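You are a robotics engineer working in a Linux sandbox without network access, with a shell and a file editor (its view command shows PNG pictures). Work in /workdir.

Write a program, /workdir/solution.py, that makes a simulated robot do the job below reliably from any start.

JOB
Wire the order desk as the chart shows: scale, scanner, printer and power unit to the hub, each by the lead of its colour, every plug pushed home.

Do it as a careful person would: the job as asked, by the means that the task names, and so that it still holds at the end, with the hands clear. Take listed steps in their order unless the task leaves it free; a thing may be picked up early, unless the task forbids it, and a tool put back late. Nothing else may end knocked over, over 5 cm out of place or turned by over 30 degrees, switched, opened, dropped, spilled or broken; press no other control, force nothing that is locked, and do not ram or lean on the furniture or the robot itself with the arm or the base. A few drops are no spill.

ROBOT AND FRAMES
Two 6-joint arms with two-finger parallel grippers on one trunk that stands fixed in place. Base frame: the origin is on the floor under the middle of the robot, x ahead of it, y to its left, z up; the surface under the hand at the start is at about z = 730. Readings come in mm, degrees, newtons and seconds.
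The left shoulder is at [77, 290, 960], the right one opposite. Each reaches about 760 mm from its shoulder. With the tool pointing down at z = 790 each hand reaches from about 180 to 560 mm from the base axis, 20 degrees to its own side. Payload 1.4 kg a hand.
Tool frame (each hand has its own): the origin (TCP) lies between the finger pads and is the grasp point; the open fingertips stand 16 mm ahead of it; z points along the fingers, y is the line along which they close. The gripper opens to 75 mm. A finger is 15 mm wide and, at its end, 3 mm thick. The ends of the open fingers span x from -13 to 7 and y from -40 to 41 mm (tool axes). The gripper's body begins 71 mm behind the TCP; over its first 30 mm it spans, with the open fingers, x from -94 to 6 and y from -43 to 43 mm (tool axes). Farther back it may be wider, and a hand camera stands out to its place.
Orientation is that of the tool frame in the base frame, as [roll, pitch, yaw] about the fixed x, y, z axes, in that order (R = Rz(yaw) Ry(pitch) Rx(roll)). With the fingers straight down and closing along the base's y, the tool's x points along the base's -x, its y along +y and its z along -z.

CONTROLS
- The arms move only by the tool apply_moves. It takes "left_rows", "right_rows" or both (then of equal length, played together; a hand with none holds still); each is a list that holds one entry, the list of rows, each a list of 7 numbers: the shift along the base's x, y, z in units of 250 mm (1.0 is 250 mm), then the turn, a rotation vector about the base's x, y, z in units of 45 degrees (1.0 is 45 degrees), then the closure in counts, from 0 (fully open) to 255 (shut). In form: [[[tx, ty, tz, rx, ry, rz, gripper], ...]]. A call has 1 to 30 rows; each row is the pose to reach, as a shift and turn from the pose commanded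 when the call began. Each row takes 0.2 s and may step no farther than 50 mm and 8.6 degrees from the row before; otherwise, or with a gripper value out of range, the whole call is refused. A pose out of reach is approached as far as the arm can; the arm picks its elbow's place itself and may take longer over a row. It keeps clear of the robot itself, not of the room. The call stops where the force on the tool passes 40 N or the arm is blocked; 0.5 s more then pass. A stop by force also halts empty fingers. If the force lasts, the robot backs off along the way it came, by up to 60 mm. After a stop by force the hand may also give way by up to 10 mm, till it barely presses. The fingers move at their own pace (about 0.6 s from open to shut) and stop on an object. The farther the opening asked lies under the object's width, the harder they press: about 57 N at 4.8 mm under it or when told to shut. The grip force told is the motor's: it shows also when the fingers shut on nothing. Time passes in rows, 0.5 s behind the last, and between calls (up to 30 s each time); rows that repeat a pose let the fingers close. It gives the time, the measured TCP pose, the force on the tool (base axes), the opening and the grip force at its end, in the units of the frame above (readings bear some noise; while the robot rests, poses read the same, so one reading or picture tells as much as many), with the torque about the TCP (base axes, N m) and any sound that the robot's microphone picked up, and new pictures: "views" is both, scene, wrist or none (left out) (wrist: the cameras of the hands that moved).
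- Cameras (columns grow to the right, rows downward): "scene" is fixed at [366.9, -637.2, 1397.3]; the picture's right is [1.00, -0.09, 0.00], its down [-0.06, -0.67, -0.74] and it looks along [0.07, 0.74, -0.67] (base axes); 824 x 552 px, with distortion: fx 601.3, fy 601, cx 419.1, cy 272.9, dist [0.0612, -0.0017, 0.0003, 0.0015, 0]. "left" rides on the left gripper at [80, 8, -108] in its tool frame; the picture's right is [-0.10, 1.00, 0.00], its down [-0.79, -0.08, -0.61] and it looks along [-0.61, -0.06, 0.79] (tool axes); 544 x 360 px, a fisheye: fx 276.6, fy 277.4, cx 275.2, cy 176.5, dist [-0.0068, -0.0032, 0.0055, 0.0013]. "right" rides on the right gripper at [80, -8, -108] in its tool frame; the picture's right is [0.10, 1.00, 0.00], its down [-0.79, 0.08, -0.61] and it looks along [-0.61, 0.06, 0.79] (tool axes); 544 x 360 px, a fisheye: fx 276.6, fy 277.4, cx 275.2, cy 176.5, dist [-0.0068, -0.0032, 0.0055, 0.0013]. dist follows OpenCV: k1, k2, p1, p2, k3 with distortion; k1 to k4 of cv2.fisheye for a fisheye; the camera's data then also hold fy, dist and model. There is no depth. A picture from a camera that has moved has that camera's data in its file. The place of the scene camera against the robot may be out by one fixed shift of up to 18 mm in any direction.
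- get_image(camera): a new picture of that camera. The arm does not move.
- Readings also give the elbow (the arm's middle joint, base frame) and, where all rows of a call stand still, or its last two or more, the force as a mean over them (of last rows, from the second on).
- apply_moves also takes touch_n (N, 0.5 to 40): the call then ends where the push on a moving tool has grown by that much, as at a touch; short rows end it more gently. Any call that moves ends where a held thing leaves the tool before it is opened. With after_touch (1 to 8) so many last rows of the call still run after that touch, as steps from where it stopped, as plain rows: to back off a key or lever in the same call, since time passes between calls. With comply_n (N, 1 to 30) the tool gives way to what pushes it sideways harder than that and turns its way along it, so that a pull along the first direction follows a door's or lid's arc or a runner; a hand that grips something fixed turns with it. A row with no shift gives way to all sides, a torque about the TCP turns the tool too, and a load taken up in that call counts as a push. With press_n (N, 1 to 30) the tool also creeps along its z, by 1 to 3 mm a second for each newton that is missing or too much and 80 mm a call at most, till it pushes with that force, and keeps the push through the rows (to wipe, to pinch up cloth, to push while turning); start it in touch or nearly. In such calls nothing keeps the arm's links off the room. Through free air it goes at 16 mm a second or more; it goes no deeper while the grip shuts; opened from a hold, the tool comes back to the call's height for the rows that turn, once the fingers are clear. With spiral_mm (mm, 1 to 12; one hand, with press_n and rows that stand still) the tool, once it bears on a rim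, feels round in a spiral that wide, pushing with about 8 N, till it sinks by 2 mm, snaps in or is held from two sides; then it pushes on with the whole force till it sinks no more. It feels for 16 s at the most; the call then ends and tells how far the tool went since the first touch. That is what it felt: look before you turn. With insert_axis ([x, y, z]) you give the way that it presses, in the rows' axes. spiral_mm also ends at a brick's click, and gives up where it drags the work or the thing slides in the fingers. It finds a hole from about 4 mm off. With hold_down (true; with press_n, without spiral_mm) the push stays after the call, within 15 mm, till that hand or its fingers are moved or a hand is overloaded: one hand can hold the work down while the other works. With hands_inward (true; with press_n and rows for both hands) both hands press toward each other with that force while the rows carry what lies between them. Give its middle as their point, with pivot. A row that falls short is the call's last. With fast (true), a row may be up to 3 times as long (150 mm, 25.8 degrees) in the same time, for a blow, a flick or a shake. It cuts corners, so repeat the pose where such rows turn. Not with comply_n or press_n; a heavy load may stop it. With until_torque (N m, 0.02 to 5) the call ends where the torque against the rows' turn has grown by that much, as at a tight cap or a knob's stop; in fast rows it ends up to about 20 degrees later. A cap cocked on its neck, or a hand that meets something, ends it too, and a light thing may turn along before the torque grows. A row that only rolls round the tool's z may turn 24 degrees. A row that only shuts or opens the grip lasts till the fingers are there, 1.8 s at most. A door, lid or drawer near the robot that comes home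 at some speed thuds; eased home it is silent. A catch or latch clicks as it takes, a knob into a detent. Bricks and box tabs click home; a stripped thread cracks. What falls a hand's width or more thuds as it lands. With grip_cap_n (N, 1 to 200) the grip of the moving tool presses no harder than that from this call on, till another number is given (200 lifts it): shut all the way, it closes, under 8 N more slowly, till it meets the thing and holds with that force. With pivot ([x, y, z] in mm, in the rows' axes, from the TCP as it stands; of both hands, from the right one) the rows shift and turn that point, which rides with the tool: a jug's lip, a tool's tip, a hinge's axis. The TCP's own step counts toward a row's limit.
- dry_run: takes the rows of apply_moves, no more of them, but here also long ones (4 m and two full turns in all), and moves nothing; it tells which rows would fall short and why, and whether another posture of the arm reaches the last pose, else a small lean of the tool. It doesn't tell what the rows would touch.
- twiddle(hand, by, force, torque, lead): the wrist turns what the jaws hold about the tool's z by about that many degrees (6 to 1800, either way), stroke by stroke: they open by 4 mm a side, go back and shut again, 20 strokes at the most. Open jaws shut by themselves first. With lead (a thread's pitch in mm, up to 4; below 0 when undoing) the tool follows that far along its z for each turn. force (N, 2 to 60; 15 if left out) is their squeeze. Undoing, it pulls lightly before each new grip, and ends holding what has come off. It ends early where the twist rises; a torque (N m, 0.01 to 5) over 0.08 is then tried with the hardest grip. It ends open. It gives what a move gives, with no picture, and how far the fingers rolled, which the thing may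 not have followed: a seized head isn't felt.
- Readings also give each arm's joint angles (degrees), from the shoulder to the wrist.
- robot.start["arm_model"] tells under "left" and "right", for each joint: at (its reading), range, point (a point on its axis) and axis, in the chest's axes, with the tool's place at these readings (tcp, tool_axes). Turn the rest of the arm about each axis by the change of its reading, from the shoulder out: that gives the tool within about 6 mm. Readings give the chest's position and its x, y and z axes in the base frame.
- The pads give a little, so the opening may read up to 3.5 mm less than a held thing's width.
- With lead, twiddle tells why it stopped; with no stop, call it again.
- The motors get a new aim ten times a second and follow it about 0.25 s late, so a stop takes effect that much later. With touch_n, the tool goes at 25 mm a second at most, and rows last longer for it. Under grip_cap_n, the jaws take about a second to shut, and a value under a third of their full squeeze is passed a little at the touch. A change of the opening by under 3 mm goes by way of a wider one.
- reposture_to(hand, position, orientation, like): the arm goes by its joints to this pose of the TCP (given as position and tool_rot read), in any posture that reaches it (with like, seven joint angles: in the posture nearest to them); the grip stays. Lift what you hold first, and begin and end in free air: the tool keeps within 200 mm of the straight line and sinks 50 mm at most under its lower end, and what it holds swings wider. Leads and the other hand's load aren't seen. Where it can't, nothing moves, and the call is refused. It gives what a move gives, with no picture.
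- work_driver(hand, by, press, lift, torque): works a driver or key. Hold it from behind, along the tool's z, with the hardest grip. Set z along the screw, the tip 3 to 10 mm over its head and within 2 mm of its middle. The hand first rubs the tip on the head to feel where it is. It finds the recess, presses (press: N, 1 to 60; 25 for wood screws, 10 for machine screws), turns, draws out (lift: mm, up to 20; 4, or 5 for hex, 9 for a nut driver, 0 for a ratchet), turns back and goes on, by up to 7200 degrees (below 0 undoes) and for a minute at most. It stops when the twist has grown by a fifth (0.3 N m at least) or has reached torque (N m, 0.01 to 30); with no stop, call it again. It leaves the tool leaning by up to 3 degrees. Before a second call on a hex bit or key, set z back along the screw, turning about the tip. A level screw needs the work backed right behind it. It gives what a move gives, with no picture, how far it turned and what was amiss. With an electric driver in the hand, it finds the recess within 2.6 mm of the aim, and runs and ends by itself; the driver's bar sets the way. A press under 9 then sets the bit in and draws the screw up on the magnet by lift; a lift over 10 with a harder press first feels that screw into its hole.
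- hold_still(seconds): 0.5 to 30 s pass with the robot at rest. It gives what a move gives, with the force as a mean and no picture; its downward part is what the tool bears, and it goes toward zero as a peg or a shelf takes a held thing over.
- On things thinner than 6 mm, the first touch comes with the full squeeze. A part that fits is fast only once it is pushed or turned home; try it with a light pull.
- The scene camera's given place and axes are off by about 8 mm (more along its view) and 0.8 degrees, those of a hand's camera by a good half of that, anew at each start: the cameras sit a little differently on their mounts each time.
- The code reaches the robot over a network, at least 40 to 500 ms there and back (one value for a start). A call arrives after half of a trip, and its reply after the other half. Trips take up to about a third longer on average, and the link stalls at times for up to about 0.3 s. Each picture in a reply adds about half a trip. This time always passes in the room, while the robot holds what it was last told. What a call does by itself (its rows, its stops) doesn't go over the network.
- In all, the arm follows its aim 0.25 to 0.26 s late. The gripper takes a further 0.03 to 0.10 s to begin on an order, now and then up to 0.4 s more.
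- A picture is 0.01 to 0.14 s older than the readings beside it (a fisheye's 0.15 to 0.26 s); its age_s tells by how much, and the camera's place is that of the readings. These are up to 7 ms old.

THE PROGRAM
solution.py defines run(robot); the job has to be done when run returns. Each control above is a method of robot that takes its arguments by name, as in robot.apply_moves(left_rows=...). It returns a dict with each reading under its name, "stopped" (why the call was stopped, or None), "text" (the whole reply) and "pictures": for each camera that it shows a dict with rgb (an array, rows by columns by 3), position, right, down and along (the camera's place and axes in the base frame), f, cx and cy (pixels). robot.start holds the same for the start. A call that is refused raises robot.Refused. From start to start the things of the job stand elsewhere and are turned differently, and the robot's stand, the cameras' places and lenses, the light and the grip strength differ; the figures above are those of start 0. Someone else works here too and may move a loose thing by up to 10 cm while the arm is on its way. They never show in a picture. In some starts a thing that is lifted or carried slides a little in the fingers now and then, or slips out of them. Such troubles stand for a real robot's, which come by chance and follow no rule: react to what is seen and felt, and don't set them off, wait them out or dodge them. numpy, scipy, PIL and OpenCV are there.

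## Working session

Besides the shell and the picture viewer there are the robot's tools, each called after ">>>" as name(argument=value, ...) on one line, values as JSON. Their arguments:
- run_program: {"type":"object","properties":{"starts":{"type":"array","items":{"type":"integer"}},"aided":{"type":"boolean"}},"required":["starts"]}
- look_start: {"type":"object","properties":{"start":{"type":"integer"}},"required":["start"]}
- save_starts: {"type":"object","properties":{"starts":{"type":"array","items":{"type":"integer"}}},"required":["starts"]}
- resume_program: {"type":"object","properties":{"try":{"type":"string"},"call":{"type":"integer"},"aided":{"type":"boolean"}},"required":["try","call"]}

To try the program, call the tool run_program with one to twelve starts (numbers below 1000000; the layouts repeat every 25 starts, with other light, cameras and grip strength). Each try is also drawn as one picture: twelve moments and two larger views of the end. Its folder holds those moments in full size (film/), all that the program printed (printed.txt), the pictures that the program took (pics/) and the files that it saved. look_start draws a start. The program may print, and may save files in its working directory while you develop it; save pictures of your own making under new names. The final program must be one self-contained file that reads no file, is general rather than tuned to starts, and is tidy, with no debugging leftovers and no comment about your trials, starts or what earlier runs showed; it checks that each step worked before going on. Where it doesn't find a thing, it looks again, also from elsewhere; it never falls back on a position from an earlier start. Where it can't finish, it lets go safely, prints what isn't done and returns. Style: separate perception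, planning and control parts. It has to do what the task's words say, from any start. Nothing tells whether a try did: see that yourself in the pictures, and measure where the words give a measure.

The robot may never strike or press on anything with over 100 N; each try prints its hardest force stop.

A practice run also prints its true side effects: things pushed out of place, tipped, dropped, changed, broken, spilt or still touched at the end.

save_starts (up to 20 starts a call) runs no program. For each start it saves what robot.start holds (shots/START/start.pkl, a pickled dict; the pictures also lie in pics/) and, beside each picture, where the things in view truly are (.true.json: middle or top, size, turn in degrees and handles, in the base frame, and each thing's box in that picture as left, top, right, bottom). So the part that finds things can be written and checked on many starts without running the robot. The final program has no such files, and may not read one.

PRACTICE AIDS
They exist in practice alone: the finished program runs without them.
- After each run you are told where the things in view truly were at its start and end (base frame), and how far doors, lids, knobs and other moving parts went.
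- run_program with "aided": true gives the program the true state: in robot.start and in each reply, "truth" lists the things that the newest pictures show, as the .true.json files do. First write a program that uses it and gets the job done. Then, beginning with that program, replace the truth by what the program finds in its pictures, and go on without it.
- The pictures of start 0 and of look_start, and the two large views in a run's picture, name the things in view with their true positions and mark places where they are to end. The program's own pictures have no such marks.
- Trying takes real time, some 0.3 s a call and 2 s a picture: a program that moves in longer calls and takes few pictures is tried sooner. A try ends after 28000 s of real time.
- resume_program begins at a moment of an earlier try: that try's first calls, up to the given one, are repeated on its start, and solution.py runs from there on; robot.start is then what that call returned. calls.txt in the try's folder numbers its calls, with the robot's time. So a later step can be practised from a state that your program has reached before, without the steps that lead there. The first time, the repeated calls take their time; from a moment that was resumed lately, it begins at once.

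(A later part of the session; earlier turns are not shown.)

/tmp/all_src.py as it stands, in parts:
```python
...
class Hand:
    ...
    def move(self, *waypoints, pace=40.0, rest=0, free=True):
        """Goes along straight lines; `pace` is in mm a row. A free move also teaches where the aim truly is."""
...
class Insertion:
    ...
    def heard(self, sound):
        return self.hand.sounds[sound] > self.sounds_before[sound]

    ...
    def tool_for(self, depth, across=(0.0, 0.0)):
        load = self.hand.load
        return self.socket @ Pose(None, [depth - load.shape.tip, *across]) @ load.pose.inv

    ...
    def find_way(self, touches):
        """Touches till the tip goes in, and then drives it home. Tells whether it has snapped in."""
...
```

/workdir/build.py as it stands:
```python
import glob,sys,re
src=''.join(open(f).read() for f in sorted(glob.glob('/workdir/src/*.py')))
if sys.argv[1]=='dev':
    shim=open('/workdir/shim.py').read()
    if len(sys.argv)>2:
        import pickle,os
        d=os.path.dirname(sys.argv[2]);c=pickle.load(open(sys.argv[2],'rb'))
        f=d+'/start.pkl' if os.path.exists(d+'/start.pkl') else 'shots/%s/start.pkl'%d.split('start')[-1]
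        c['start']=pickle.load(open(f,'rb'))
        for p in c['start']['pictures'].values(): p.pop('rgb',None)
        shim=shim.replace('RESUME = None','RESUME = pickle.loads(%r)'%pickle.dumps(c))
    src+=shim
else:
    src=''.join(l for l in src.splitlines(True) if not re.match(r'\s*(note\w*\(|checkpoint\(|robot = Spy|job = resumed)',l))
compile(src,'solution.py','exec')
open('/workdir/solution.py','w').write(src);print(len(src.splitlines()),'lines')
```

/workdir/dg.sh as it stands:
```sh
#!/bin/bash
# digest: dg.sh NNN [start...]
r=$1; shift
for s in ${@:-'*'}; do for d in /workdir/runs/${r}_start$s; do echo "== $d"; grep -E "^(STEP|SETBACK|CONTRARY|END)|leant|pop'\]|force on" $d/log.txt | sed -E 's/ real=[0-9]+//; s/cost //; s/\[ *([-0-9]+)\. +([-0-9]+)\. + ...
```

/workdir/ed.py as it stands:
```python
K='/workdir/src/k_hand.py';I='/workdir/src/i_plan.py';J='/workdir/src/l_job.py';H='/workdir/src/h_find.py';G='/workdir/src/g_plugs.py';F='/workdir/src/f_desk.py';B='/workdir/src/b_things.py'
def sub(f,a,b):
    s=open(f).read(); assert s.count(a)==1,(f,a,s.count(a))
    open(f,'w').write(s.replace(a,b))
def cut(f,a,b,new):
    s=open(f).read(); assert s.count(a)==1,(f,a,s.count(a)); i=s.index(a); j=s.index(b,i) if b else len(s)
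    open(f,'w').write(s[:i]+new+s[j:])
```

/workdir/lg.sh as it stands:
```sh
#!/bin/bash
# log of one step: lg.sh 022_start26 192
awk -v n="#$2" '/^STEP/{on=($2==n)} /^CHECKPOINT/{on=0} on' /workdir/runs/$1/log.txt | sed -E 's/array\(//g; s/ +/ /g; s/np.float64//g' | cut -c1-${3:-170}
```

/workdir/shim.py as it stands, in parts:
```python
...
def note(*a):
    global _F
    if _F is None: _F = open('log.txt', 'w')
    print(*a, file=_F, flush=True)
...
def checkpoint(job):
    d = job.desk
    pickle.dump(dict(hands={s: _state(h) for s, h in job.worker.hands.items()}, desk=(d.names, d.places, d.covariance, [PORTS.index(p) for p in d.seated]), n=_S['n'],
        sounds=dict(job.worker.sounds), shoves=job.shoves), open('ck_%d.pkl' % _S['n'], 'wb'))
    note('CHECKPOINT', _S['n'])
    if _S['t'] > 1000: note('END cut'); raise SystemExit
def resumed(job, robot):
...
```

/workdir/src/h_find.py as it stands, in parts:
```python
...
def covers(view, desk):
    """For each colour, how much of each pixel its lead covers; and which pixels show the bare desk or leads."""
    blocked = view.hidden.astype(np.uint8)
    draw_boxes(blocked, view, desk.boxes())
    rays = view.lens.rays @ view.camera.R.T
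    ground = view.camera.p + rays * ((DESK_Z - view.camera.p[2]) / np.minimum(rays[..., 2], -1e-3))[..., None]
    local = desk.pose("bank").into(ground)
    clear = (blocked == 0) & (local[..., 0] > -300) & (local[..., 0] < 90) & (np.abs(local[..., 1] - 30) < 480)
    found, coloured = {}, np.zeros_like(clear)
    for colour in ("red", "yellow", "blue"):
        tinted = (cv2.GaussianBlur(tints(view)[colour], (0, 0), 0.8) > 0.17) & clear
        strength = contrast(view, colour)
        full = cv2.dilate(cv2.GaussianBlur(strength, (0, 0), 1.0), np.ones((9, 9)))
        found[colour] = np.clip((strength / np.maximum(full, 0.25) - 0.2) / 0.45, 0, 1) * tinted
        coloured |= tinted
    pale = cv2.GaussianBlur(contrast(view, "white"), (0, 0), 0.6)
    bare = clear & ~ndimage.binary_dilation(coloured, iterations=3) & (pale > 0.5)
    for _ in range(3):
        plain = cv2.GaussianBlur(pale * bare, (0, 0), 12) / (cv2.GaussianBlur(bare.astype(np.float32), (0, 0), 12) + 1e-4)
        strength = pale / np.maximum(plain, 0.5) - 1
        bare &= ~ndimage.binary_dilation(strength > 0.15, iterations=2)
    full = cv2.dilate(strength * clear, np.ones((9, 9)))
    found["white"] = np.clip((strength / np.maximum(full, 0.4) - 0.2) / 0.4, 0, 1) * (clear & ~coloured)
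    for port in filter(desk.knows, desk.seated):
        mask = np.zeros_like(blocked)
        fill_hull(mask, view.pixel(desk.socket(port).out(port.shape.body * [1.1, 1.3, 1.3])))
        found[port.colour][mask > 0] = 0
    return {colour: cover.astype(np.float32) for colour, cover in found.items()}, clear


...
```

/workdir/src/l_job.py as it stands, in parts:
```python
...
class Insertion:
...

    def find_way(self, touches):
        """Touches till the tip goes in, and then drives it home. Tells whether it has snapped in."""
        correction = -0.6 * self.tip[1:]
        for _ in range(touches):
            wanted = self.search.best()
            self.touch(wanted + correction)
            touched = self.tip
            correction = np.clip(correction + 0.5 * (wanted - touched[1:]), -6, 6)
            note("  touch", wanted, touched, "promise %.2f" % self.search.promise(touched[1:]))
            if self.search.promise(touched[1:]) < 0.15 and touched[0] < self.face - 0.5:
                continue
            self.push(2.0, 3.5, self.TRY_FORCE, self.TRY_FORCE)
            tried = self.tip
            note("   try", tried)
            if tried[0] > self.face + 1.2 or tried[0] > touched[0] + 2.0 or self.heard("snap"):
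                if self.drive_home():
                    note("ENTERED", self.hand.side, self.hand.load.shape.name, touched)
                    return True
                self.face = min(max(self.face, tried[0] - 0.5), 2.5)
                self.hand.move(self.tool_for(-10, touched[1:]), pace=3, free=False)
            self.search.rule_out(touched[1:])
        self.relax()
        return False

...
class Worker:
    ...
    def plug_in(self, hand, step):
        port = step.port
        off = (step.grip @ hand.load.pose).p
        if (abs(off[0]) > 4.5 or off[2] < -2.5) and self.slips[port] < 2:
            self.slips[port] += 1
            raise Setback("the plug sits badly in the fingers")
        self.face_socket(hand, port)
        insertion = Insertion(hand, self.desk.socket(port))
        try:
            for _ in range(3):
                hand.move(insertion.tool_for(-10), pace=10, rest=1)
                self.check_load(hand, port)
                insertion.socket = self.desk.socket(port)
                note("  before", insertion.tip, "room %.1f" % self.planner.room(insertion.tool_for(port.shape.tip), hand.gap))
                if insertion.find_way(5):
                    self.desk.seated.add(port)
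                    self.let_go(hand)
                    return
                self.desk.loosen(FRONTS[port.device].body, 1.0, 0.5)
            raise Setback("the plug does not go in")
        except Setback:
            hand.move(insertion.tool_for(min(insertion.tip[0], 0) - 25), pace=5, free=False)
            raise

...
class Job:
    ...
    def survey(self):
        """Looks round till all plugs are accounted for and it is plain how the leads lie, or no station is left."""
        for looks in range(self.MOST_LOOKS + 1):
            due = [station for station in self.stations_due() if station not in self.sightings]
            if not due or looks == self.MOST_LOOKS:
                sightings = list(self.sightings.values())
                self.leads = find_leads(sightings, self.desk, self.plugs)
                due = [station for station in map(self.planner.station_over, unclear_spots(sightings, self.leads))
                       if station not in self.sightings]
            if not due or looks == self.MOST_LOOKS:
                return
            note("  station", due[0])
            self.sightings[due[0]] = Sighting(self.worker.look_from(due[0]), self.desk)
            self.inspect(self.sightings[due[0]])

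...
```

```bash
cd /workdir; cat > /tmp/e3.py <<'E'
from ed import *
sub(J,'''    def find_way(self, touches):
        """Touches till the tip goes in, and then drives it home. Tells whether it has snapped in."""
''','''    def find_way(self, touches, sign):
        """Touches till the tip sinks in by `sign` mm, and then drives it home. Tells whether it has snapped in."""
''')
sub(J,'if tried[0] > self.face + 1.2 or tried[0] > touched[0] + 2.0 or self.heard("snap"):','if tried[0] > min(self.face, touched[0] + 0.8) + sign or self.heard("snap"):')
sub(J,'''            for _ in range(3):
                hand.move(insertion.tool_for(-10), pace=10, rest=1)''','''            for sign in (1.2, 0.8, 0.6):
                hand.move(insertion.tool_for(-10), pace=10, rest=1)''')
sub(J,'insertion.find_way(5)','insertion.find_way(5, sign)')
sub('/workdir/shim.py',"_S['t'] > 1000","_S['t'] > 1300")
sub(J,'note("  station", due[0])','note("  station", due[0].side[0], *map(int, (due[0].left, due[0].back, due[0].tilt, due[0].yaw)))')
E
PYTHONPATH=/workdir python /tmp/e3.py; python build.py dev
```

```text
2660 lines
```

>>> run_program(starts=[98,95,83,99,92,75,85,96,123,120,79,89], aided=true)

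```text
start 98: the program ran to its end; ended at 598 s after 337 calls; force stops 0; side effects: none; picture: runs/029_start98/film.png
truly, at the start (base frame, mm): red lead middle [311.0, 50.0, 734.0]; red plug middle [339.0, 142.0, 736.0], turned -42.0 degrees; red plug middle [411.0, 76.0, 735.0], turned -55.0 degrees; yellow lead middle [320.0, 302.0, 732.0]; yellow plug middle [414.0, 393.0, 734.0], turned -88.0 degrees; yellow plug middle [421.0, 217.0, 735.0], turned -88.0 degrees; blue lead middle [299.0, -177.0, 732.0]; blue plug middle [390.0, -275.0, 736.0], turned -96.0 degrees; blue plug middle [408.0, -100.0, 736.0], turned -96.0 degrees; white lead middle [313.0, 31.0, 734.0]; white plug middle [365.0, -42.0, 736.0], turned -119.0 degrees; white plug middle [409.0, 15.0, 737.0], turned -118.0 degrees; slip printer middle [574.0, -227.0, 794.0], turned -109.0 degrees; postal scale middle [563.0, 340.0, 768.0], turned -85.0 degrees
truly, at the end (base frame, mm): red lead middle [386.0, 153.0, 752.0]; red plug middle [473.0, 191.0, 770.0], turned -90.0 degrees; red plug middle [470.0, 119.0, 769.0], turned -90.0 degrees; yellow lead middle [373.0, 167.0, 752.0]; yellow plug middle [463.0, 268.0, 770.0], turned -85.0 degrees; yellow plug middle [470.0, 73.0, 770.0], turned -90.0 degrees; blue lead middle [384.0, -55.0, 749.0]; blue plug middle [492.0, -153.0, 770.0], turned -109.0 degrees; blue plug middle [472.0, 27.0, 770.0], turned -90.0 degrees; white lead middle [385.0, -56.0, 759.0]; white plug middle [471.0, -91.0, 770.0], turned -89.0 degrees; white plug middle [471.0, -19.0, 770.0], turned -90.0 degrees; slip printer middle [574.0, -227.0, 794.0], turned -109.0 degrees; postal scale middle [563.0, 340.0, 768.0], turned -85.0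 degrees
1 setbacks; All eight plugs are home.

start 95: the program ran to its end; ended at 531 s after 318 calls; force stops 0; side effects: none; picture: runs/029_start95/film.png
truly, at the start (base frame, mm): red lead middle [345.0, 21.0, 733.0]; red plug middle [440.0, 11.0, 736.0], turned -118.0 degrees; red plug middle [405.0, -51.0, 735.0], turned -117.0 degrees; yellow lead middle [366.0, 164.0, 732.0]; yellow plug middle [460.0, 256.0, 734.0], turned -88.0 degrees; yellow plug middle [468.0, 80.0, 735.0], turned -88.0 degrees; blue lead middle [333.0, -287.0, 734.0]; blue plug middle [389.0, -409.0, 736.0], turned -114.0 degrees; blue plug middle [460.0, -248.0, 736.0], turned -114.0 degrees; white lead middle [340.0, -201.0, 733.0]; white plug middle [433.0, -192.0, 737.0], turned -63.0 degrees; white plug middle [400.0, -128.0, 736.0], turned -61.0 degrees; slip printer middle [640.0, -358.0, 794.0], turned -87.0 degrees; postal scale middle [623.0, 192.0, 768.0], turned -81.0 degrees
truly, at the end (base frame, mm): red lead middle [435.0, 4.0, 758.0]; red plug middle [523.0, 40.0, 770.0], turned -89.0 degrees; red plug middle [520.0, -31.0, 770.0], turned -90.0 degrees; yellow lead middle [430.0, 13.0, 749.0]; yellow plug middle [528.0, 112.0, 770.0], turned -81.0 degrees; yellow plug middle [520.0, -77.0, 770.0], turned -90.0 degrees; blue lead middle [435.0, -224.0, 748.0]; blue plug middle [536.0, -318.0, 770.0], turned -87.0 degrees; blue plug middle [522.0, -123.0, 770.0], turned -90.0 degrees; white lead middle [435.0, -205.0, 758.0]; white plug middle [521.0, -241.0, 770.0], turned -90.0 degrees; white plug middle [521.0, -169.0, 770.0], turned -91.0 degrees; postal scale middle [623.0, 192.0, 768.0], turned -81.0 degrees; slip printer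 middle [640.0, -358.0, 794.0], turned -87.0 degrees
0 setbacks; All eight plugs are home.

start 83: the program ran to its end; ended at 462 s after 318 calls; force stops 0; side effects: none; picture: runs/029_start83/film.png
truly, at the start (base frame, mm): red lead middle [295.0, 66.0, 733.0]; red plug middle [355.0, 141.0, 736.0], turned -61.0 degrees; red plug middle [388.0, 77.0, 735.0], turned -60.0 degrees; yellow lead middle [313.0, 287.0, 732.0]; yellow plug middle [402.0, 384.0, 734.0], turned -85.0 degrees; yellow plug middle [419.0, 209.0, 735.0], turned -85.0 degrees; blue lead middle [277.0, -255.0, 732.0]; blue plug middle [407.0, -283.0, 736.0], turned -61.0 degrees; blue plug middle [321.0, -129.0, 736.0], turned -61.0 degrees; white lead middle [335.0, -66.0, 733.0]; white plug middle [426.0, -87.0, 736.0], turned -80.0 degrees; white plug middle [414.0, -16.0, 736.0], turned -80.0 degrees; postal scale middle [566.0, 339.0, 768.0], turned -88.0 degrees; slip printer middle [587.0, -212.0, 794.0], turned -88.0 degrees
truly, at the end (base frame, mm): red lead middle [385.0, 155.0, 758.0]; red plug middle [473.0, 191.0, 770.0], turned -91.0 degrees; red plug middle [471.0, 119.0, 770.0], turned -90.0 degrees; yellow lead middle [374.0, 170.0, 750.0]; yellow plug middle [462.0, 271.0, 770.0], turned -87.0 degrees; yellow plug middle [470.0, 73.0, 770.0], turned -91.0 degrees; blue lead middle [383.0, -75.0, 748.0]; blue plug middle [483.0, -172.0, 770.0], turned -88.0 degrees; blue plug middle [472.0, 26.0, 770.0], turned -89.0 degrees; white lead middle [385.0, -53.0, 759.0]; white plug middle [471.0, -91.0, 770.0], turned -90.0 degrees; white plug middle [471.0, -19.0, 770.0], turned -91.0 degrees; postal scale middle [566.0, 339.0, 768.0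], turned -88.0 degrees; slip printer middle [587.0, -212.0, 794.0], turned -88.0 degrees
0 setbacks; All eight plugs are home.

start 99: the program ran to its end; ended at 564 s after 307 calls; force stops 0; side effects: none; picture: runs/029_start99/film.png
truly, at the start (base frame, mm): red lead middle [327.0, 183.0, 733.0]; red plug middle [418.0, 213.0, 736.0], turned -93.0 degrees; red plug middle [412.0, 142.0, 735.0], turned -93.0 degrees; yellow lead middle [351.0, 388.0, 732.0]; yellow plug middle [474.0, 433.0, 734.0], turned -112.0 degrees; yellow plug middle [409.0, 269.0, 735.0], turned -112.0 degrees; blue lead middle [331.0, -138.0, 732.0]; blue plug middle [410.0, -246.0, 736.0], turned -103.0 degrees; blue plug middle [448.0, -74.0, 736.0], turned -103.0 degrees; white lead middle [399.0, 98.0, 733.0]; white plug middle [466.0, 41.0, 736.0], turned -116.0 degrees; white plug middle [498.0, 105.0, 736.0], turned -116.0 degrees; slip printer middle [620.0, -153.0, 794.0], turned -89.0 degrees; postal scale middle [653.0, 368.0, 768.0], turned -102.0 degrees
truly, at the end (base frame, mm): red lead middle [435.0, 205.0, 758.0]; red plug middle [523.0, 241.0, 770.0], turned -90.0 degrees; red plug middle [520.0, 169.0, 770.0], turned -90.0 degrees; yellow lead middle [439.0, 233.0, 750.0]; yellow plug middle [537.0, 326.0, 769.0], turned -101.0 degrees; yellow plug middle [520.0, 123.0, 770.0], turned -90.0 degrees; blue lead middle [423.0, -16.0, 749.0]; blue plug middle [517.0, -110.0, 770.0], turned -90.0 degrees; blue plug middle [522.0, 77.0, 770.0], turned -89.0 degrees; white lead middle [437.0, -20.0, 761.0]; white plug middle [521.0, -41.0, 770.0], turned -90.0 degrees; white plug middle [521.0, 31.0, 770.0], turned -90.0 degrees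; slip printer middle [620.0, -153.0, 794.0], turned -89.0 degrees; postal scale middle [653.0, 368.0, 768.0], turned -102.0 degrees
1 setbacks; All eight plugs are home.

start 92: the program ran to its end; ended at 701 s after 462 calls; force stops 0; side effects: none; picture: runs/029_start92/film.png
truly, at the start (base frame, mm): red lead middle [351.0, 108.0, 733.0]; red plug middle [437.0, 152.0, 736.0], turned -85.0 degrees; red plug middle [441.0, 80.0, 735.0], turned -85.0 degrees; yellow lead middle [322.0, 211.0, 733.0]; yellow plug middle [425.0, 293.0, 734.0], turned -93.0 degrees; yellow plug middle [415.0, 117.0, 735.0], turned -93.0 degrees; blue lead middle [225.0, -85.0, 733.0]; blue plug middle [318.0, -182.0, 736.0], turned -95.0 degrees; blue plug middle [333.0, -8.0, 736.0], turned -95.0 degrees; white lead middle [350.0, 2.0, 733.0]; white plug middle [439.0, -28.0, 736.0], turned -86.0 degrees; white plug middle [434.0, 44.0, 736.0], turned -86.0 degrees; slip printer middle [558.0, -206.0, 794.0], turned -93.0 degrees; postal scale middle [615.0, 333.0, 768.0], turned -89.0 degrees
truly, at the end (base frame, mm): red lead middle [390.0, 143.0, 754.0]; red plug middle [473.0, 191.0, 770.0], turned -90.0 degrees; red plug middle [470.0, 118.0, 769.0], turned -89.0 degrees; yellow lead middle [397.0, 181.0, 754.0]; yellow plug middle [510.0, 268.0, 770.0], turned -89.0 degrees; yellow plug middle [470.0, 73.0, 770.0], turned -90.0 degrees; blue lead middle [369.0, -61.0, 748.0]; blue plug middle [458.0, -156.0, 770.0], turned -93.0 degrees; blue plug middle [473.0, 27.0, 770.0], turned -90.0 degrees; white lead middle [385.0, -55.0, 758.0]; white plug middle [471.0, -91.0, 770.0], turned -90.0 degrees; white plug middle [471.0, -19.0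, 770.0], turned -90.0 degrees; slip printer middle [558.0, -206.0, 794.0], turned -93.0 degrees; postal scale middle [615.0, 333.0, 768.0], turned -89.0 degrees
4 setbacks; All eight plugs are home.

start 75: the program ran to its end; ended at 574 s after 370 calls; force stops 0; side effects: none; picture: runs/029_start75/film.png
truly, at the start (base frame, mm): red lead middle [350.0, 150.0, 733.0]; red plug middle [445.0, 164.0, 736.0], turned -104.0 degrees; red plug middle [426.0, 95.0, 735.0], turned -103.0 degrees; yellow lead middle [396.0, 335.0, 732.0]; yellow plug middle [500.0, 415.0, 734.0], turned -95.0 degrees; yellow plug middle [486.0, 239.0, 735.0], turned -95.0 degrees; blue lead middle [348.0, -180.0, 732.0]; blue plug middle [433.0, -283.0, 736.0], turned -99.0 degrees; blue plug middle [462.0, -109.0, 736.0], turned -99.0 degrees; white lead middle [397.0, 35.0, 733.0]; white plug middle [477.0, -14.0, 736.0], turned -99.0 degrees; white plug middle [489.0, 56.0, 736.0], turned -100.0 degrees; slip printer middle [635.0, -228.0, 794.0], turned -97.0 degrees
truly, at the end (base frame, mm): red lead middle [435.0, 155.0, 758.0]; red plug middle [523.0, 191.0, 770.0], turned -90.0 degrees; red plug middle [520.0, 119.0, 770.0], turned -90.0 degrees; yellow lead middle [458.0, 175.0, 749.0]; yellow plug middle [578.0, 270.0, 770.0], turned -80.0 degrees; yellow plug middle [520.0, 73.0, 770.0], turned -91.0 degrees; blue lead middle [436.0, -71.0, 749.0]; blue plug middle [539.0, -172.0, 770.0], turned -97.0 degrees; blue plug middle [523.0, 27.0, 770.0], turned -90.0 degrees; white lead middle [435.0, -55.0, 758.0]; white plug middle [521.0, -91.0, 770.0], turned -90.0 degrees; white plug middle [521.0, -19.0, 770.0], turned -91.0 degrees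; slip printer middle [635.0, -228.0, 794.0], turned -97.0 degrees; postal scale middle [672.0, 352.0, 768.0], turned -80.0 degrees
1 setbacks; All eight plugs are home.

start 85: the program ran to its end; ended at 436 s after 261 calls; force stops 0; side effects: none; picture: runs/029_start85/film.png
truly, at the start (base frame, mm): red lead middle [383.0, -57.0, 733.0]; red plug middle [459.0, 2.0, 736.0], turned -74.0 degrees; red plug middle [475.0, -68.0, 735.0], turned -74.0 degrees; yellow lead middle [367.0, 139.0, 732.0]; yellow plug middle [414.0, 261.0, 734.0], turned -63.0 degrees; yellow plug middle [494.0, 104.0, 735.0], turned -63.0 degrees; blue lead middle [384.0, -329.0, 732.0]; blue plug middle [476.0, -426.0, 736.0], turned -95.0 degrees; blue plug middle [492.0, -250.0, 736.0], turned -95.0 degrees; white lead middle [359.0, -125.0, 734.0]; white plug middle [445.0, -178.0, 736.0], turned -105.0 degrees; white plug middle [445.0, -90.0, 737.0], turned -89.0 degrees; slip printer middle [613.0, -369.0, 794.0], turned -92.0 degrees; postal scale middle [638.0, 196.0, 768.0], turned -81.0 degrees
truly, at the end (base frame, mm): red lead middle [435.0, 4.0, 758.0]; red plug middle [523.0, 41.0, 770.0], turned -89.0 degrees; red plug middle [520.0, -32.0, 770.0], turned -89.0 degrees; yellow lead middle [439.0, 19.0, 749.0]; yellow plug middle [543.0, 117.0, 770.0], turned -81.0 degrees; yellow plug middle [520.0, -77.0, 770.0], turned -90.0 degrees; blue lead middle [422.0, -220.0, 747.0]; blue plug middle [512.0, -322.0, 769.0], turned -92.0 degrees; blue plug middle [522.0, -123.0, 770.0], turned -90.0 degrees; white lead middle [435.0, -204.0, 757.0]; white plug middle [521.0, -241.0, 770.0], turned -90.0 degrees; white plug middle [521.0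, -169.0, 770.0], turned -90.0 degrees; slip printer middle [613.0, -369.0, 794.0], turned -92.0 degrees; postal scale middle [638.0, 196.0, 768.0], turned -81.0 degrees
1 setbacks; All eight plugs are home.

start 96: the program ran to its end; ended at 375 s after 268 calls; force stops 0; side effects: none; picture: runs/029_start96/film.png
truly, at the start (base frame, mm): red lead middle [321.0, 79.0, 733.0]; red plug middle [402.0, 131.0, 736.0], turned -79.0 degrees; red plug middle [413.0, 60.0, 735.0], turned -79.0 degrees; yellow lead middle [354.0, 257.0, 732.0]; yellow plug middle [433.0, 362.0, 734.0], turned -79.0 degrees; yellow plug middle [468.0, 190.0, 735.0], turned -79.0 degrees; blue lead middle [319.0, -220.0, 732.0]; blue plug middle [447.0, -256.0, 736.0], turned -64.0 degrees; blue plug middle [371.0, -98.0, 736.0], turned -64.0 degrees; white lead middle [382.0, -8.0, 733.0]; white plug middle [467.0, -48.0, 736.0], turned -93.0 degrees; white plug middle [470.0, 23.0, 736.0], turned -93.0 degrees; slip printer middle [626.0, -204.0, 794.0], turned -86.0 degrees; postal scale middle [646.0, 332.0, 768.0], turned -85.0 degrees
truly, at the end (base frame, mm): red lead middle [437.0, 153.0, 753.0]; red plug middle [523.0, 191.0, 770.0], turned -90.0 degrees; red plug middle [521.0, 119.0, 770.0], turned -90.0 degrees; yellow lead middle [442.0, 179.0, 755.0]; yellow plug middle [550.0, 275.0, 770.0], turned -90.0 degrees; yellow plug middle [521.0, 73.0, 770.0], turned -90.0 degrees; blue lead middle [427.0, -72.0, 748.0]; blue plug middle [520.0, -167.0, 770.0], turned -86.0 degrees; blue plug middle [522.0, 27.0, 770.0], turned -89.0 degrees; white lead middle [435.0, -54.0, 759.0]; white plug middle [521.0, -91.0, 770.0], turned -90.0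 degrees; white plug middle [521.0, -19.0, 770.0], turned -90.0 degrees; slip printer middle [626.0, -204.0, 794.0], turned -86.0 degrees; postal scale middle [655.0, 339.0, 768.0], turned -90.0 degrees
0 setbacks; All eight plugs are home.

start 123: the program ran to its end; ended at 563 s after 340 calls; force stops 0; side effects: none; picture: runs/029_start123/film.png
truly, at the start (base frame, mm): red lead middle [311.0, 50.0, 734.0]; red plug middle [339.0, 142.0, 736.0], turned -42.0 degrees; red plug middle [411.0, 76.0, 735.0], turned -55.0 degrees; yellow lead middle [320.0, 302.0, 732.0]; yellow plug middle [414.0, 393.0, 734.0], turned -88.0 degrees; yellow plug middle [421.0, 217.0, 735.0], turned -88.0 degrees; blue lead middle [299.0, -178.0, 732.0]; blue plug middle [390.0, -275.0, 736.0], turned -96.0 degrees; blue plug middle [408.0, -100.0, 736.0], turned -96.0 degrees; white lead middle [313.0, 31.0, 734.0]; white plug middle [365.0, -42.0, 736.0], turned -119.0 degrees; white plug middle [409.0, 15.0, 737.0], turned -118.0 degrees; postal scale middle [563.0, 340.0, 768.0], turned -85.0 degrees; slip printer middle [574.0, -227.0, 794.0], turned -109.0 degrees
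truly, at the end (base frame, mm): red lead middle [385.0, 155.0, 756.0]; red plug middle [473.0, 191.0, 770.0], turned -89.0 degrees; red plug middle [470.0, 119.0, 769.0], turned -90.0 degrees; yellow lead middle [374.0, 167.0, 749.0]; yellow plug middle [463.0, 267.0, 770.0], turned -85.0 degrees; yellow plug middle [470.0, 73.0, 770.0], turned -90.0 degrees; blue lead middle [384.0, -55.0, 749.0]; blue plug middle [491.0, -153.0, 770.0], turned -109.0 degrees; blue plug middle [473.0, 27.0, 770.0], turned -90.0 degrees; white lead middle [385.0, -56.0, 758.0]; white plug middle [471.0, -91.0, 770.0], turned -89.0 degrees; white plug middle [471.0, -19.0, 770.0], turned -90.0 degrees; postal scale middle [563.0, 340.0, 768.0], turned -85.0 degrees; slip printer middle [574.0, -227.0, 794.0], turned -109.0 degrees
1 setbacks; All eight plugs are home.

start 120: the program ran to its end; ended at 443 s after 299 calls; force stops 0; side effects: none; picture: runs/029_start120/film.png
truly, at the start (base frame, mm): red lead middle [345.0, 21.0, 733.0]; red plug middle [440.0, 11.0, 736.0], turned -118.0 degrees; red plug middle [405.0, -51.0, 735.0], turned -117.0 degrees; yellow lead middle [366.0, 164.0, 732.0]; yellow plug middle [460.0, 256.0, 734.0], turned -88.0 degrees; yellow plug middle [468.0, 80.0, 735.0], turned -88.0 degrees; blue lead middle [333.0, -287.0, 734.0]; blue plug middle [389.0, -409.0, 736.0], turned -114.0 degrees; blue plug middle [460.0, -248.0, 736.0], turned -114.0 degrees; white lead middle [340.0, -201.0, 733.0]; white plug middle [433.0, -192.0, 737.0], turned -63.0 degrees; white plug middle [400.0, -128.0, 736.0], turned -61.0 degrees; slip printer middle [640.0, -358.0, 794.0], turned -87.0 degrees; postal scale middle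 [623.0, 192.0, 768.0], turned -81.0 degrees
truly, at the end (base frame, mm): red lead middle [435.0, 4.0, 756.0]; red plug middle [523.0, 41.0, 769.0], turned -90.0 degrees; red plug middle [520.0, -31.0, 770.0], turned -90.0 degrees; yellow lead middle [430.0, 13.0, 749.0]; yellow plug middle [528.0, 112.0, 770.0], turned -80.0 degrees; yellow plug middle [520.0, -77.0, 770.0], turned -90.0 degrees; blue lead middle [433.0, -223.0, 754.0]; blue plug middle [536.0, -318.0, 770.0], turned -87.0 degrees; blue plug middle [522.0, -123.0, 770.0], turned -90.0 degrees; white lead middle [436.0, -207.0, 753.0]; white plug middle [521.0, -241.0, 770.0], turned -90.0 degrees; white plug middle [521.0, -169.0, 770.0], turned -90.0 degrees; postal scale middle [623.0, 192.0, 768.0], turned -81.0 degrees; slip printer middle [640.0, -358.0, 794.0], turned -87.0 degrees
1 setbacks; All eight plugs are home.

start 79: the program ran to its end; ended at 1320 s after 886 calls; force stops 9, the hardest at 55 N; side effects: none; picture: runs/029_start79/film.png
truly, at the start (base frame, mm): red lead middle [337.0, 201.0, 733.0]; red plug middle [432.0, 208.0, 736.0], turned -108.0 degrees; red plug middle [408.0, 140.0, 735.0], turned -108.0 degrees; yellow lead middle [350.0, 362.0, 732.0]; yellow plug middle [442.0, 455.0, 734.0], turned -87.0 degrees; yellow plug middle [452.0, 279.0, 735.0], turned -87.0 degrees; blue lead middle [262.0, -57.0, 732.0]; blue plug middle [366.0, -140.0, 736.0], turned -87.0 degrees; blue plug middle [358.0, 36.0, 736.0], turned -87.0 degrees; white lead middle [401.0, -8.0, 733.0]; white plug middle [492.0, -30.0, 736.0], turned -82.0 degrees; white plug middle [482.0, 41.0, 736.0], turned -82.0 degrees; postal scale middle [622.0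, 407.0, 768.0], turned -61.0 degrees
truly, at the end (base frame, mm): red lead middle [440.0, 205.0, 754.0]; red plug middle [523.0, 241.0, 770.0], turned -90.0 degrees; red plug middle [520.0, 169.0, 770.0], turned -90.0 degrees; yellow lead middle [404.0, 199.0, 742.0]; yellow plug middle [480.0, 306.0, 734.0], turned -72.0 degrees; yellow plug middle [519.0, 123.0, 769.0], turned -90.0 degrees; blue lead middle [451.0, -17.0, 749.0]; blue plug middle [571.0, -115.0, 770.0], turned -106.0 degrees; blue plug middle [522.0, 77.0, 770.0], turned -90.0 degrees; white lead middle [435.0, -6.0, 760.0]; white plug middle [521.0, -41.0, 770.0], turned -90.0 degrees; white plug middle [521.0, 31.0, 770.0], turned -91.0 degrees; slip printer middle [657.0, -185.0, 794.0], turned -106.0 degrees; postal scale middle [630.0, 419.0, 768.0], turned -66.0 degrees; wiring chart middle [861.0, 100.0, 868.0], turned -90.0 degrees
17 setbacks; CUT

start 89: the program ran to its end; ended at 1019 s after 511 calls; force stops 0; side effects: none; picture: runs/029_start89/film.png
truly, at the start (base frame, mm): red lead middle [301.0, 50.0, 733.0]; red plug middle [392.0, 80.0, 736.0], turned -94.0 degrees; red plug middle [385.0, 8.0, 735.0], turned -94.0 degrees; yellow lead middle [283.0, 213.0, 732.0]; yellow plug middle [369.0, 312.0, 734.0], turned -83.0 degrees; yellow plug middle [390.0, 137.0, 735.0], turned -83.0 degrees; blue lead middle [305.0, -254.0, 732.0]; blue plug middle [374.0, -368.0, 736.0], turned -108.0 degrees; blue plug middle [428.0, -200.0, 736.0], turned -108.0 degrees; white lead middle [321.0, -110.0, 733.0]; white plug middle [415.0, -113.0, 736.0], turned -70.0 degrees; white plug middle [390.0, -46.0, 736.0], turned -70.0 degrees; postal scale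 middle [557.0, 223.0, 768.0], turned -91.0 degrees; slip printer middle [554.0, -330.0, 794.0], turned -99.0 degrees
truly, at the end (base frame, mm): red lead middle [385.0, 55.0, 759.0]; red plug middle [473.0, 91.0, 770.0], turned -90.0 degrees; red plug middle [470.0, 19.0, 770.0], turned -90.0 degrees; yellow lead middle [367.0, 64.0, 748.0]; yellow plug middle [450.0, 161.0, 769.0], turned -91.0 degrees; yellow plug middle [470.0, -27.0, 770.0], turned -90.0 degrees; blue lead middle [370.0, -165.0, 748.0]; blue plug middle [461.0, -269.0, 770.0], turned -99.0 degrees; blue plug middle [472.0, -73.0, 770.0], turned -90.0 degrees; white lead middle [385.0, -154.0, 757.0]; white plug middle [471.0, -191.0, 770.0], turned -90.0 degrees; white plug middle [471.0, -119.0, 770.0], turned -90.0 degrees; postal scale middle [557.0, 223.0, 768.0], turned -91.0 degrees; slip printer middle [555.0, -329.0, 794.0], turned -99.0 degrees
1 setbacks; All eight plugs are home.
```

```bash
cd /workdir; ./dg.sh 029 79 89 92
```

```text
== /workdir/runs/029_start79
shove
shove
 #29 t=46 l 10 [516.6, 414.3, 779.0] F [-0.2, -0.8, 1.4] gap 0.0 ['stopped in row 8 (left hand): the force on the tool p
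#34 t=54 plug r/hub left tilt 46 0.5 (406,142) yaw -18 
#62 t=96 plug r/sca left tilt 50 0.1 (463,239) yaw 17 
#89 t=137 plug w/hub right tilt 42 0.0 (480,44) yaw 7 
#117 t=176 plug w/pow right tilt 42 0.0 (492,-30) yaw 1 
#145 t=214 plug y/hub left tilt 42 0.0 (451,282) yaw 3 
#181 t=268 plug y/sca left tilt 42 1.2 (437,420) yaw 59 
   => the plug does not go in
#225 t=339 plug y/sca left tilt 42 0.8 (480,308) yaw 19 
   => something is in the hand's way
#266 t=401 plug y/sca left tilt 46 3.5 (481,307) yaw 18 
 #278 t=415 l 6 [528.6, 313.0, 781.3] F [-1.3, 1.3, 1.6] gap 12.8 ['stopped in row 6 (left hand): the force on the tool 
 #280 t=417 l 8 [524.2, 313.9, 782.1] F [-2.1, -0.1, 1.2] gap 12.8 ['stopped in row 5 (left hand): the force on the tool
   => stopped in row 5 (left hand): the force on the tool passed its limit at 42 N (the readings are from after the stop
#291 t=432 plug y/sca left tilt 46 6.2 (480,310) yaw 19 
 #305 t=449 l 8 [522.8, 313.2, 781.5] F [-1.4, -1.6, 2.3] gap 12.8 ['stopped in row 2 (left hand): the force on the tool
   => stopped in row 2 (left hand): the force on the tool passed its limit at 45 N (the readings are from after the stop
#316 t=464 draw y/sca left tilt 5 5.5 (388,280) yaw 36 SPOT (365,318) 
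#332 t=488 plug y/sca left tilt 42 3.0 (455,327) yaw 18 
   => something is in the hand's way
#374 t=552 plug y/sca left tilt 42 9.6 (478,307) yaw 20 
   => something is in the hand's way
#414 t=613 draw y/sca left tilt 5 7.7 (415,286) yaw 7 SPOT (425,332) 
 #419 t=622 l 6 [423.3, 281.3, 748.7] F [-1.1, 0.3, 0.4] gap 22.0 ['the left forearm leant on something, up to 5 N']
 #420 t=624 l 1 [423.5, 281.3, 748.7] F [-1.0, -0.1, 2.1] gap 0.0 ['the left forearm leant on something, up to 5 N']
 #422 t=626 l 3 [423.6, 280.4, 748.4] F [-2.7, -0.1, 3.7] gap 22.0 ['the left forearm leant on something, up to 4 N']
 #423 t=627 l 1 [423.8, 282.1, 748.3] F [-0.7, 0.7, 3.6] gap 0.0 ['the left forearm leant on something, up to 4 N']
 #424 t=628 l 1 [423.8, 280.6, 748.5] F [-1.5, -1.2, 5.0] gap 22.0 ['the left forearm leant on something, up to 5 N']
   => the fingers do not catch the lead
#431 t=636 plug y/sca left tilt 42 12.2 (480,307) yaw 11 
   => something is in the hand's way
#475 t=707 plug y/sca left tilt 42 15.0 (479,306) yaw 19 
   => the plug does not go in
#518 t=775 plug b/hub left tilt 42 0.0 (355,39) yaw 3 
#544 t=814 plug b/pri right tilt 42 0.8 (369,-132) yaw -44 
#564 t=843 plug y/sca left tilt 42 17.7 (482,308) yaw 18 
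   => the plug does not go in
#608 t=911 draw y/sca left tilt 5 10.4 (357,230) yaw -100 SPOT (291,284) 
#622 t=936 plug y/sca left tilt 42 8.3 (456,311) yaw 5 
 #634 t=952 l 6 [525.4, 313.1, 786.5] F [-1.1, 0.0, 1.0] gap 12.8 ['stopped in row 5 (left hand): the force on the tool 
 #636 t=953 l 8 [520.2, 313.7, 787.5] F [1.5, 0.1, -0.5] gap 12.8 ['stopped in row 3 (left hand): the force on the tool 
   => stopped in row 3 (left hand): the force on the tool passed its limit at 46 N (the readings are from after the stop
#647 t=968 draw y/sca left tilt 5 12.1 (362,270) yaw 44 SPOT (338,245) 
#661 t=989 plug y/sca left tilt 42 7.2 (443,296) yaw 22 
   => the plug does not go in
#704 t=1056 plug y/sca left tilt 42 21.8 (482,307) yaw 17 
   => something is in the hand's way
#745 t=1119 draw y/sca left tilt 5 14.9 (346,212) yaw -70 SPOT (440,202) 
#759 t=1143 plug y/sca left tilt 50 9.4 (525,312) yaw 12 
 #771 t=1159 l 6 [520.5, 312.4, 782.6] F [-2.1, -0.7, 3.3] gap 12.8 ['stopped in row 6 (left hand): the force on the too
 #773 t=1160 l 8 [520.3, 312.0, 782.5] F [-1.8, 0.9, 1.5] gap 12.8 ['stopped in row 3 (left hand): the force on the tool
   => stopped in row 3 (left hand): the force on the tool passed its limit at 51 N (the readings are from after the stop
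#784 t=1175 draw y/sca left tilt 5 18.5 (415,292) yaw 5 SPOT (425,338) 
 #790 t=1184 l 1 [421.2, 288.7, 744.9] F [-1.2, -0.3, 1.1] gap 2.2 ['the left forearm leant on something, up to 5 N']
#798 t=1195 plug y/sca left tilt 42 9.2 (480,349) yaw 18 
   => something is in the hand's way
#839 t=1258 plug y/sca left tilt 42 11.9 (491,333) yaw 21 
   => something is in the hand's way
#865 t=1293 plug y/sca left tilt 46 26.6 (480,310) yaw 17 
 #879 t=1310 l 8 [523.3, 314.4, 782.3] F [-2.4, -0.8, 1.8] gap 12.8 ['stopped in row 2 (left hand): the force on the too
   => stopped in row 2 (left hand): the force on the tool passed its limit at 55 N (the readings are from after the stop
END cut
== /workdir/runs/029_start89
#13 t=22 plug r/sca left tilt 50 0.0 (393,77) yaw -5 
#62 t=123 plug r/hub left tilt 46 0.4 (402,-4) yaw -35 
#112 t=230 move y/sca left tilt 20 4.5 (376,311) yaw 6 SPOT (396,281) 
#133 t=275 plug y/hub right tilt 42 0.0 (394,136) yaw 6 
#163 t=340 plug y/sca left tilt 42 1.2 (384,262) yaw 59 
#187 t=392 plug b/hub right tilt 42 0.1 (427,-202) yaw -18 
#213 t=445 plug w/pow right tilt 42 0.1 (417,-115) yaw 19 sb1.9
#237 t=497 plug b/pri right tilt 42 1.3 (376,-354) yaw -57 
#260 t=546 unplug b/hub right tilt 42 7.7 (472,-76) yaw -1 SPOT (408,-155) 
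 #270 t=569 r 4 [445.5, -67.7, 780.4] F [3.2, 0.8, -0.3] gap 14.0 ['heard: pop']
#279 t=584 unplug w/pow right tilt 42 8.2 (470,-194) yaw -1 SPOT (388,-233) 
 #289 t=606 r 4 [408.7, -201.1, 756.4] F [-1.2, 0.2, 1.2] gap 10.1 ['heard: pop']
#302 t=628 plug w/hub right tilt 46 1.0 (403,-56) yaw 44 sb1.4
#328 t=675 draw b/hub right tilt 5 8.6 (344,-106) yaw 14 SPOT (322,-72) cw3.0
#342 t=705 unplug w/hub right tilt 42 8.6 (471,-122) yaw -1 SPOT (410,-62) 
 #352 t=730 r 4 [394.2, -131.0, 751.7] F [-0.6, -1.1, -0.6] gap 10.5 ['heard: pop']
#363 t=747 plug w/pow right tilt 42 1.1 (386,-227) yaw -36 sb1.9
#387 t=790 move b/hub left tilt 35 6.1 (450,-93) yaw 3 SPOT (369,-52) 
#407 t=834 plug w/hub right tilt 42 3.6 (397,-61) yaw 43 
#430 t=874 plug b/hub right tilt 50 2.2 (360,-50) yaw 29 
   => the plug sits badly in the fingers
#447 t=903 plug b/hub left tilt 42 0.8 (418,-77) yaw 4 
#484 t=967 press r/hub left tilt 46 0.0 (473,16) yaw -1 
END t=1014 {'snap': 11, 'pop': 3} []
== /workdir/runs/029_start92
#18 t=21 move y/hub left tilt 35 4.8 (416,116) yaw -4 SPOT (368,93) 
#40 t=72 move b/pri right tilt 20 4.1 (316,-182) yaw -5 SPOT (413,-147) 
#60 t=103 plug w/pow right tilt 42 0.0 (439,-29) yaw 3 sb1.0
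#89 t=143 plug w/hub right tilt 42 0.1 (438,41) yaw 21 sb1.1
#119 t=185 plug r/sca left tilt 50 0.0 (436,150) yaw 4 sy0.9
#146 t=222 plug r/hub left tilt 46 0.0 (444,82) yaw -6 sy1.3
#176 t=279 plug y/sca left tilt 42 0.3 (429,291) yaw -8 
#200 t=317 plug y/hub left tilt 42 3.9 (389,129) yaw -8 cr3.7
   => something is in the hand's way
#232 t=359 unplug r/hub left tilt 46 7.4 (471,118) yaw -0 SPOT (448,118) 
 #243 t=378 l 4 [390.1, 121.2, 753.1] F [2.3, -0.2, 1.1] gap 15.8 ['heard: pop']
#255 t=393 plug r/hub left tilt 46 0.7 (453,119) yaw -12 sy14.0
#286 t=441 plug b/hub left tilt 42 1.4 (361,-49) yaw -17 cw1.3
   => the plug has slid in the fingers
#314 t=483 plug b/hub right tilt 42 0.0 (397,33) yaw 1 
#346 t=532 plug b/pri right tilt 42 0.0 (400,-145) yaw -3 
#372 t=570 plug y/hub left tilt 50 6.3 (426,65) yaw -37 cr4.7 sr14.0
   => the plug sits badly in the fingers
#397 t=608 plug y/hub left tilt 42 7.2 (397,104) yaw -38 cr5.3 sr14.0
   => the plug sits badly in the fingers
#422 t=646 plug y/hub right tilt 42 8.8 (398,84) yaw -33 cr5.1 sr14.0
END t=698 {'snap': 9, 'pop': 1} []
```

```bash
cd /workdir; awk '/^STEP #34/{exit} 1' runs/029_start79/log.txt | sed -E 's/array\(//g; s/ +/ /g' | grep -vE "^PLUGS|dips|station" | cut -c1-220 | tail -42; ./lg.sh 029_start79 181 150 | grep -vE "^ #" | head -48; grep -E "^STEP shove|^ map" runs/024_start29/log.txt | head -4; grep -A22 "^STEP shove" runs/024_start29/log.txt | grep -E "^    #" | cut -c1-120 | head -8
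```

```text
 look #2 l {'hub': 17, 'scanner': 3} [-0.31 -1.67 0.09 -0.09 0.03 0.4 ]
 #3 t=4 r 5 [291.5, -150.7, 881.2] F [-0.8, -0.6, 0.2] gap 75.0 
 look #4 r False [0. 0. 0. 0. 0. 0.]
CHECKPOINT 4
 #5 t=6 l 5 [378.1, 206.9, 870.7] F [-1.3, -1.1, 0.6] gap 75.0 
 look #6 l {'hub': 23, 'scanner': 13, 'power': 9} [ 0.02 -2.46 0.24 -1.22 -1.21 1.25]
 #7 t=9 l 6 [310.6, 381.5, 870.7] F [2.1, -0.3, -0.5] gap 75.0 
 #8 t=11 r 8 [378.9, 30.0, 869.1] F [0.5, 0.8, -0.4] gap 75.0 
 look #9 r {'hub': 16, 'scanner': 12, 'power': 7} [-3.49 2.02 1.58 -0.5 -7.98 -5.72]
 #10 t=14 r 7 [381.8, -146.0, 875.1] F [-0.3, 0.7, 0.3] gap 75.0 
 look #11 r {'hub': 36, 'printer': 10} [-2.54 2.52 2.03 -1.96 -3.32 -3.77]
 #12 t=16 l 4 [381.7, 403.6, 870.1] F [-0.3, 0.2, -0.3] gap 75.0 
 look #13 l {'hub': 24, 'scanner': 11} [ 0.8 -2.35 1.05 -2.15 3.47 2.29]
 #14 t=19 l 5 [358.2, 296.1, 867.5] F [-1.0, 0.0, -0.4] gap 75.0 
 look #15 l {'hub': 38, 'power': 7, 'scale': 28} [ 0.33 -2.41 1.28 -5.02 2.57 3.59]
 map ['bank', 'printer', 'scale'] [[532.8, 102.9, 0.3], [581.5, -114.7, -15.2], [571.8, 311.2, 29.4]]
STEP shove
 #16 t=24 l 10 [494.7, 374.2, 784.8] F [-0.2, -0.4, -0.4] gap 0.0 
 look #17 l {'scanner': 10, 'scale': 26} [-0.33 -2.51 0.59 -8.65 0.82 8.13]
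 #18 t=26 l 6 [510.9, 389.6, 781.3] F [0.4, 0.4, 0.2] gap 0.0 
 #19 t=28 l 10 [519.1, 414.7, 785.5] F [-15.4, -12.7, 2.9] gap 0.0 
 #20 t=30 l 4 [518.2, 405.0, 778.0] F [-1.7, -0.9, 1.5] gap 0.0 
 #21 t=31 l 6 [496.2, 372.6, 780.5] F [0.7, 1.3, -0.1] gap 0.0 
CHECKPOINT 21
 #22 t=34 l 11 [391.6, 211.2, 861.7] F [-1.1, 0.1, -1.5] gap 75.0 
 look #23 l {'hub': 20, 'scanner': 13, 'power': 9, 'printer': 6} [ 0.13 -2.3 0.98 -4.32 2.12 2.9 ]
 #24 t=37 l 7 [386.1, 399.4, 867.3] F [-0.3, 0.5, -0.7] gap 75.0 
 look #25 l {'hub': 26, 'scanner': 7, 'scale': 23} [ 0.85 -2.39 0.85 -6.17 2.84 3.93]
 map ['bank', 'printer', 'scale'] [[532.8, 102.6, 0.2], [581.1, -115.1, -15.3], [571.0, 324.1, 24.7]]
STEP shove
 #26 t=42 l 10 [499.6, 393.6, 783.0] F [-0.8, -0.2, 0.5] gap 0.0 
 look #27 l {'scanner': 5, 'scale': 25} [ 0.1 -2.26 0.73 -8.7 2.48 7.8 ]
 #28 t=44 l 6 [515.5, 407.2, 780.5] F [1.1, -0.4, -1.6] gap 0.0 
 #29 t=46 l 10 [516.6, 414.3, 779.0] F [-0.2, -0.8, 1.4] gap 0.0 ['stopped in row 8 (left hand): the force on the tool passed its limit at 40 N (the readings are from after the stop); the commanded pose is now the measur
 #30 t=48 l 4 [504.0, 395.7, 787.0] F [0.2, 1.2, -0.5] gap 0.0 
CHECKPOINT 30
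 #31 t=50 l 11 [391.7, 210.7, 863.2] F [-1.1, 0.9, 0.6] gap 75.0 
 look #32 l {'hub': 20, 'scanner': 13, 'power': 9, 'printer': 9} [ 0.16 -2.4 0.83 -4.37 1.96 2.68]
 #33 t=54 l 7 [386.6, 401.4, 869.0] F [-1.3, -0.8, 0.3] gap 75.0 
 look #34 l {'hub': 24, 'scanner': 10, 'scale': 24} [ 0.6 -2.34 1.11 -6.34 2.78 5. ]
 map ['bank', 'printer', 'scale'] [[532.7, 102.5, 0.1], [580.8, -115.5, -15.6], [570.8, 326.8, 23.5]]
 options rest 3.4 [] p:r/hub:l46=3.4(0.5) p:w/hub:r42=3.4(0.0) p:w/pow:r42=3.5(0.0) p:b/hub:l42=4.0(0.3) p:b/pri:r42=4.2(0.4) p:r/sca:l50=4.3(0.7) p:y/sca:l42=15.4(0.0) p:y/hub:l42=16.1(0.0)
STEP #181 t=268 real=490 plug y/sca left tilt 42 cost 1.2 [437. 420. 735.] yaw 59 
 look #184 l {'scale': 22} [ 0.24 -2.29 1.1 -6. 1.51 5.5 ]
 sight (0.93, [0.05, 0.18, 0.11]), 'yaw 59.9 pitch -0.3 roll 1.6')
 look #187 l {'scale': 21} [ 0.34 -2.57 0.77 -5.19 0.09 5.47]
 closer (0.96, [-0.55, 0.02, 0. ]))
 down [-0.25 -0.82 1.16] pitch 0.2
 look #190 l {'scale': 21} [ 0.31 -2.49 0.58 -5.24 -0.01 5.72]
 taken gap 12.8 share 0.94 vs plan [-0.8 -0.4 -0.5] [ 0.2 -0.2 -0.6] vs guess [ 1. -0.4 1.4] [ 0.2 -0.5 -0.6]
 look #193 l {'hub': 3, 'scanner': 9, 'scale': 18} [-0.13 -2.06 0.93 -6.44 2.88 6.18]
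 load gap 12.8 tight 0.88 [-0. -0.1 -0.1] [ 0.3 -0.1 0.1] moved 0.2 loose 0.89 [ 0.3 -0.1 -0.2] [ 0.4 -0.1 0.1]
 look #195 l {'scanner': 9, 'scale': 18} [-0.04 -1.99 1.01 -6.43 3.44 6.11]
 load gap 12.8 tight 0.92 [-0. 0. -0.1] [ 0.3 -0.2 0. ] moved 0.2 loose 0.92 [ 0. -0. -0.1] [ 0.3 -0.2 0. ]
 before [-11.36 7.64 -1.71] room -3.1
 touch [0. 0.] [-3.77 6.85 -5.11] promise 0.00
 touch [0. 0.] [-2.1 6.58 -2.92] promise 0.00
 touch [0. 0.] [-2.36 7.03 -0.86] promise 0.00
 touch [0. 0.] [-2.63 6.55 -0.32] promise 0.00
 touch [0. 0.] [-2.58 7.33 0.69] promise 0.00
 look #202 l {'scanner': 9, 'scale': 20} [-0.03 -1.94 1.09 -6.52 3.69 5.79]
 load gap 12.8 tight 0.94 [0. 0. 0.] [ 0. 0.1 -0. ] moved 0.0 loose 0.94 [-0. 0. 0.] [-0. 0. 0.]
 before [-6.56 6.33 0.59] room -3.8
 touch [0. 0.] [-2.41 6.62 -4.26] promise 0.00
 touch [0. 0.] [-3.46 7.53 -3.11] promise 0.00
 touch [0. 0.] [-4.19 7.7 -2.71] promise 0.00
 touch [0. 0.] [-4.87 7.99 -1.51] promise 0.00
 touch [0. 0.] [-3.61 8.29 -0.75] promise 0.00
 look #209 l {'scanner': 9, 'scale': 18} [-0.02 -1.88 1.08 -6.33 4.1 5.76]
 load gap 12.8 tight 0.92 [-0. -0.1 -0. ] [-0. -0.2 -0.2] moved 0.1 loose 0.90 [-0.5 -0. 0.1] [-0. -0.1 -0.3]
 before [-6.65 7.1 0. ] room -3.9
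 touch [0. 0.] [-3.42 7.76 -4.45] promise 0.00
 touch [0. 0.] [-4.73 8.47 -3.9 ] promise 0.00
 touch [0. 0.] [-5.66 9.04 -2.4 ] promise 0.00
 touch [0. 0.] [-5.59 9.42 -2.3 ] promise 0.00
 touch [0. 0.] [-5.85 9.35 -1.3 ] promise 0.00
SETBACK the plug does not go in
 look #217 l {'hub': 11, 'scanner': 8, 'scale': 12} [-0.17 -2.23 0.69 -6.66 0.95 7.03]
 map ['bank', 'scale', 'printer'] [[528.9, 103.7, 0.0], [568.4, 311.8, 29.2], [576.5, -114.0, -15.0]]
STEP shove
 map ['bank', 'printer', 'scale'] [[528.9, 103.4, -0.0], [576.2, -114.5, -15.1], [567.9, 325.0, 24.4]]
STEP shove
    #17 t=26 l 10 [494.0, 374.1, 784.8] F [0.0, -0.7, 0.3] gap 0.0 
    #19 t=28 l 6 [510.5, 389.7, 780.2] F [-1.0, -0.2, 0.3] gap 0.0 
    #20 t=31 l 10 [519.0, 415.6, 786.5] F [-14.9, -12.2, 5.7] gap 0.0 
    #21 t=32 l 4 [518.2, 404.7, 777.6] F [-0.6, 0.6, -0.1] gap 0.0 
    #22 t=34 l 6 [496.4, 372.0, 782.0] F [2.1, 0.6, -0.2] gap 0.0 
    #23 t=36 r 4 [315.2, -128.8, 872.6] F [1.3, 1.0, 0.1] gap 75.0 
    #24 t=39 l 11 [390.1, 212.6, 860.8] F [-0.9, 0.2, 0.4] gap 75.0 
    #26 t=42 l 7 [385.9, 399.9, 866.2] F [-0.5, -0.2, -0.3] gap 75.0 
```

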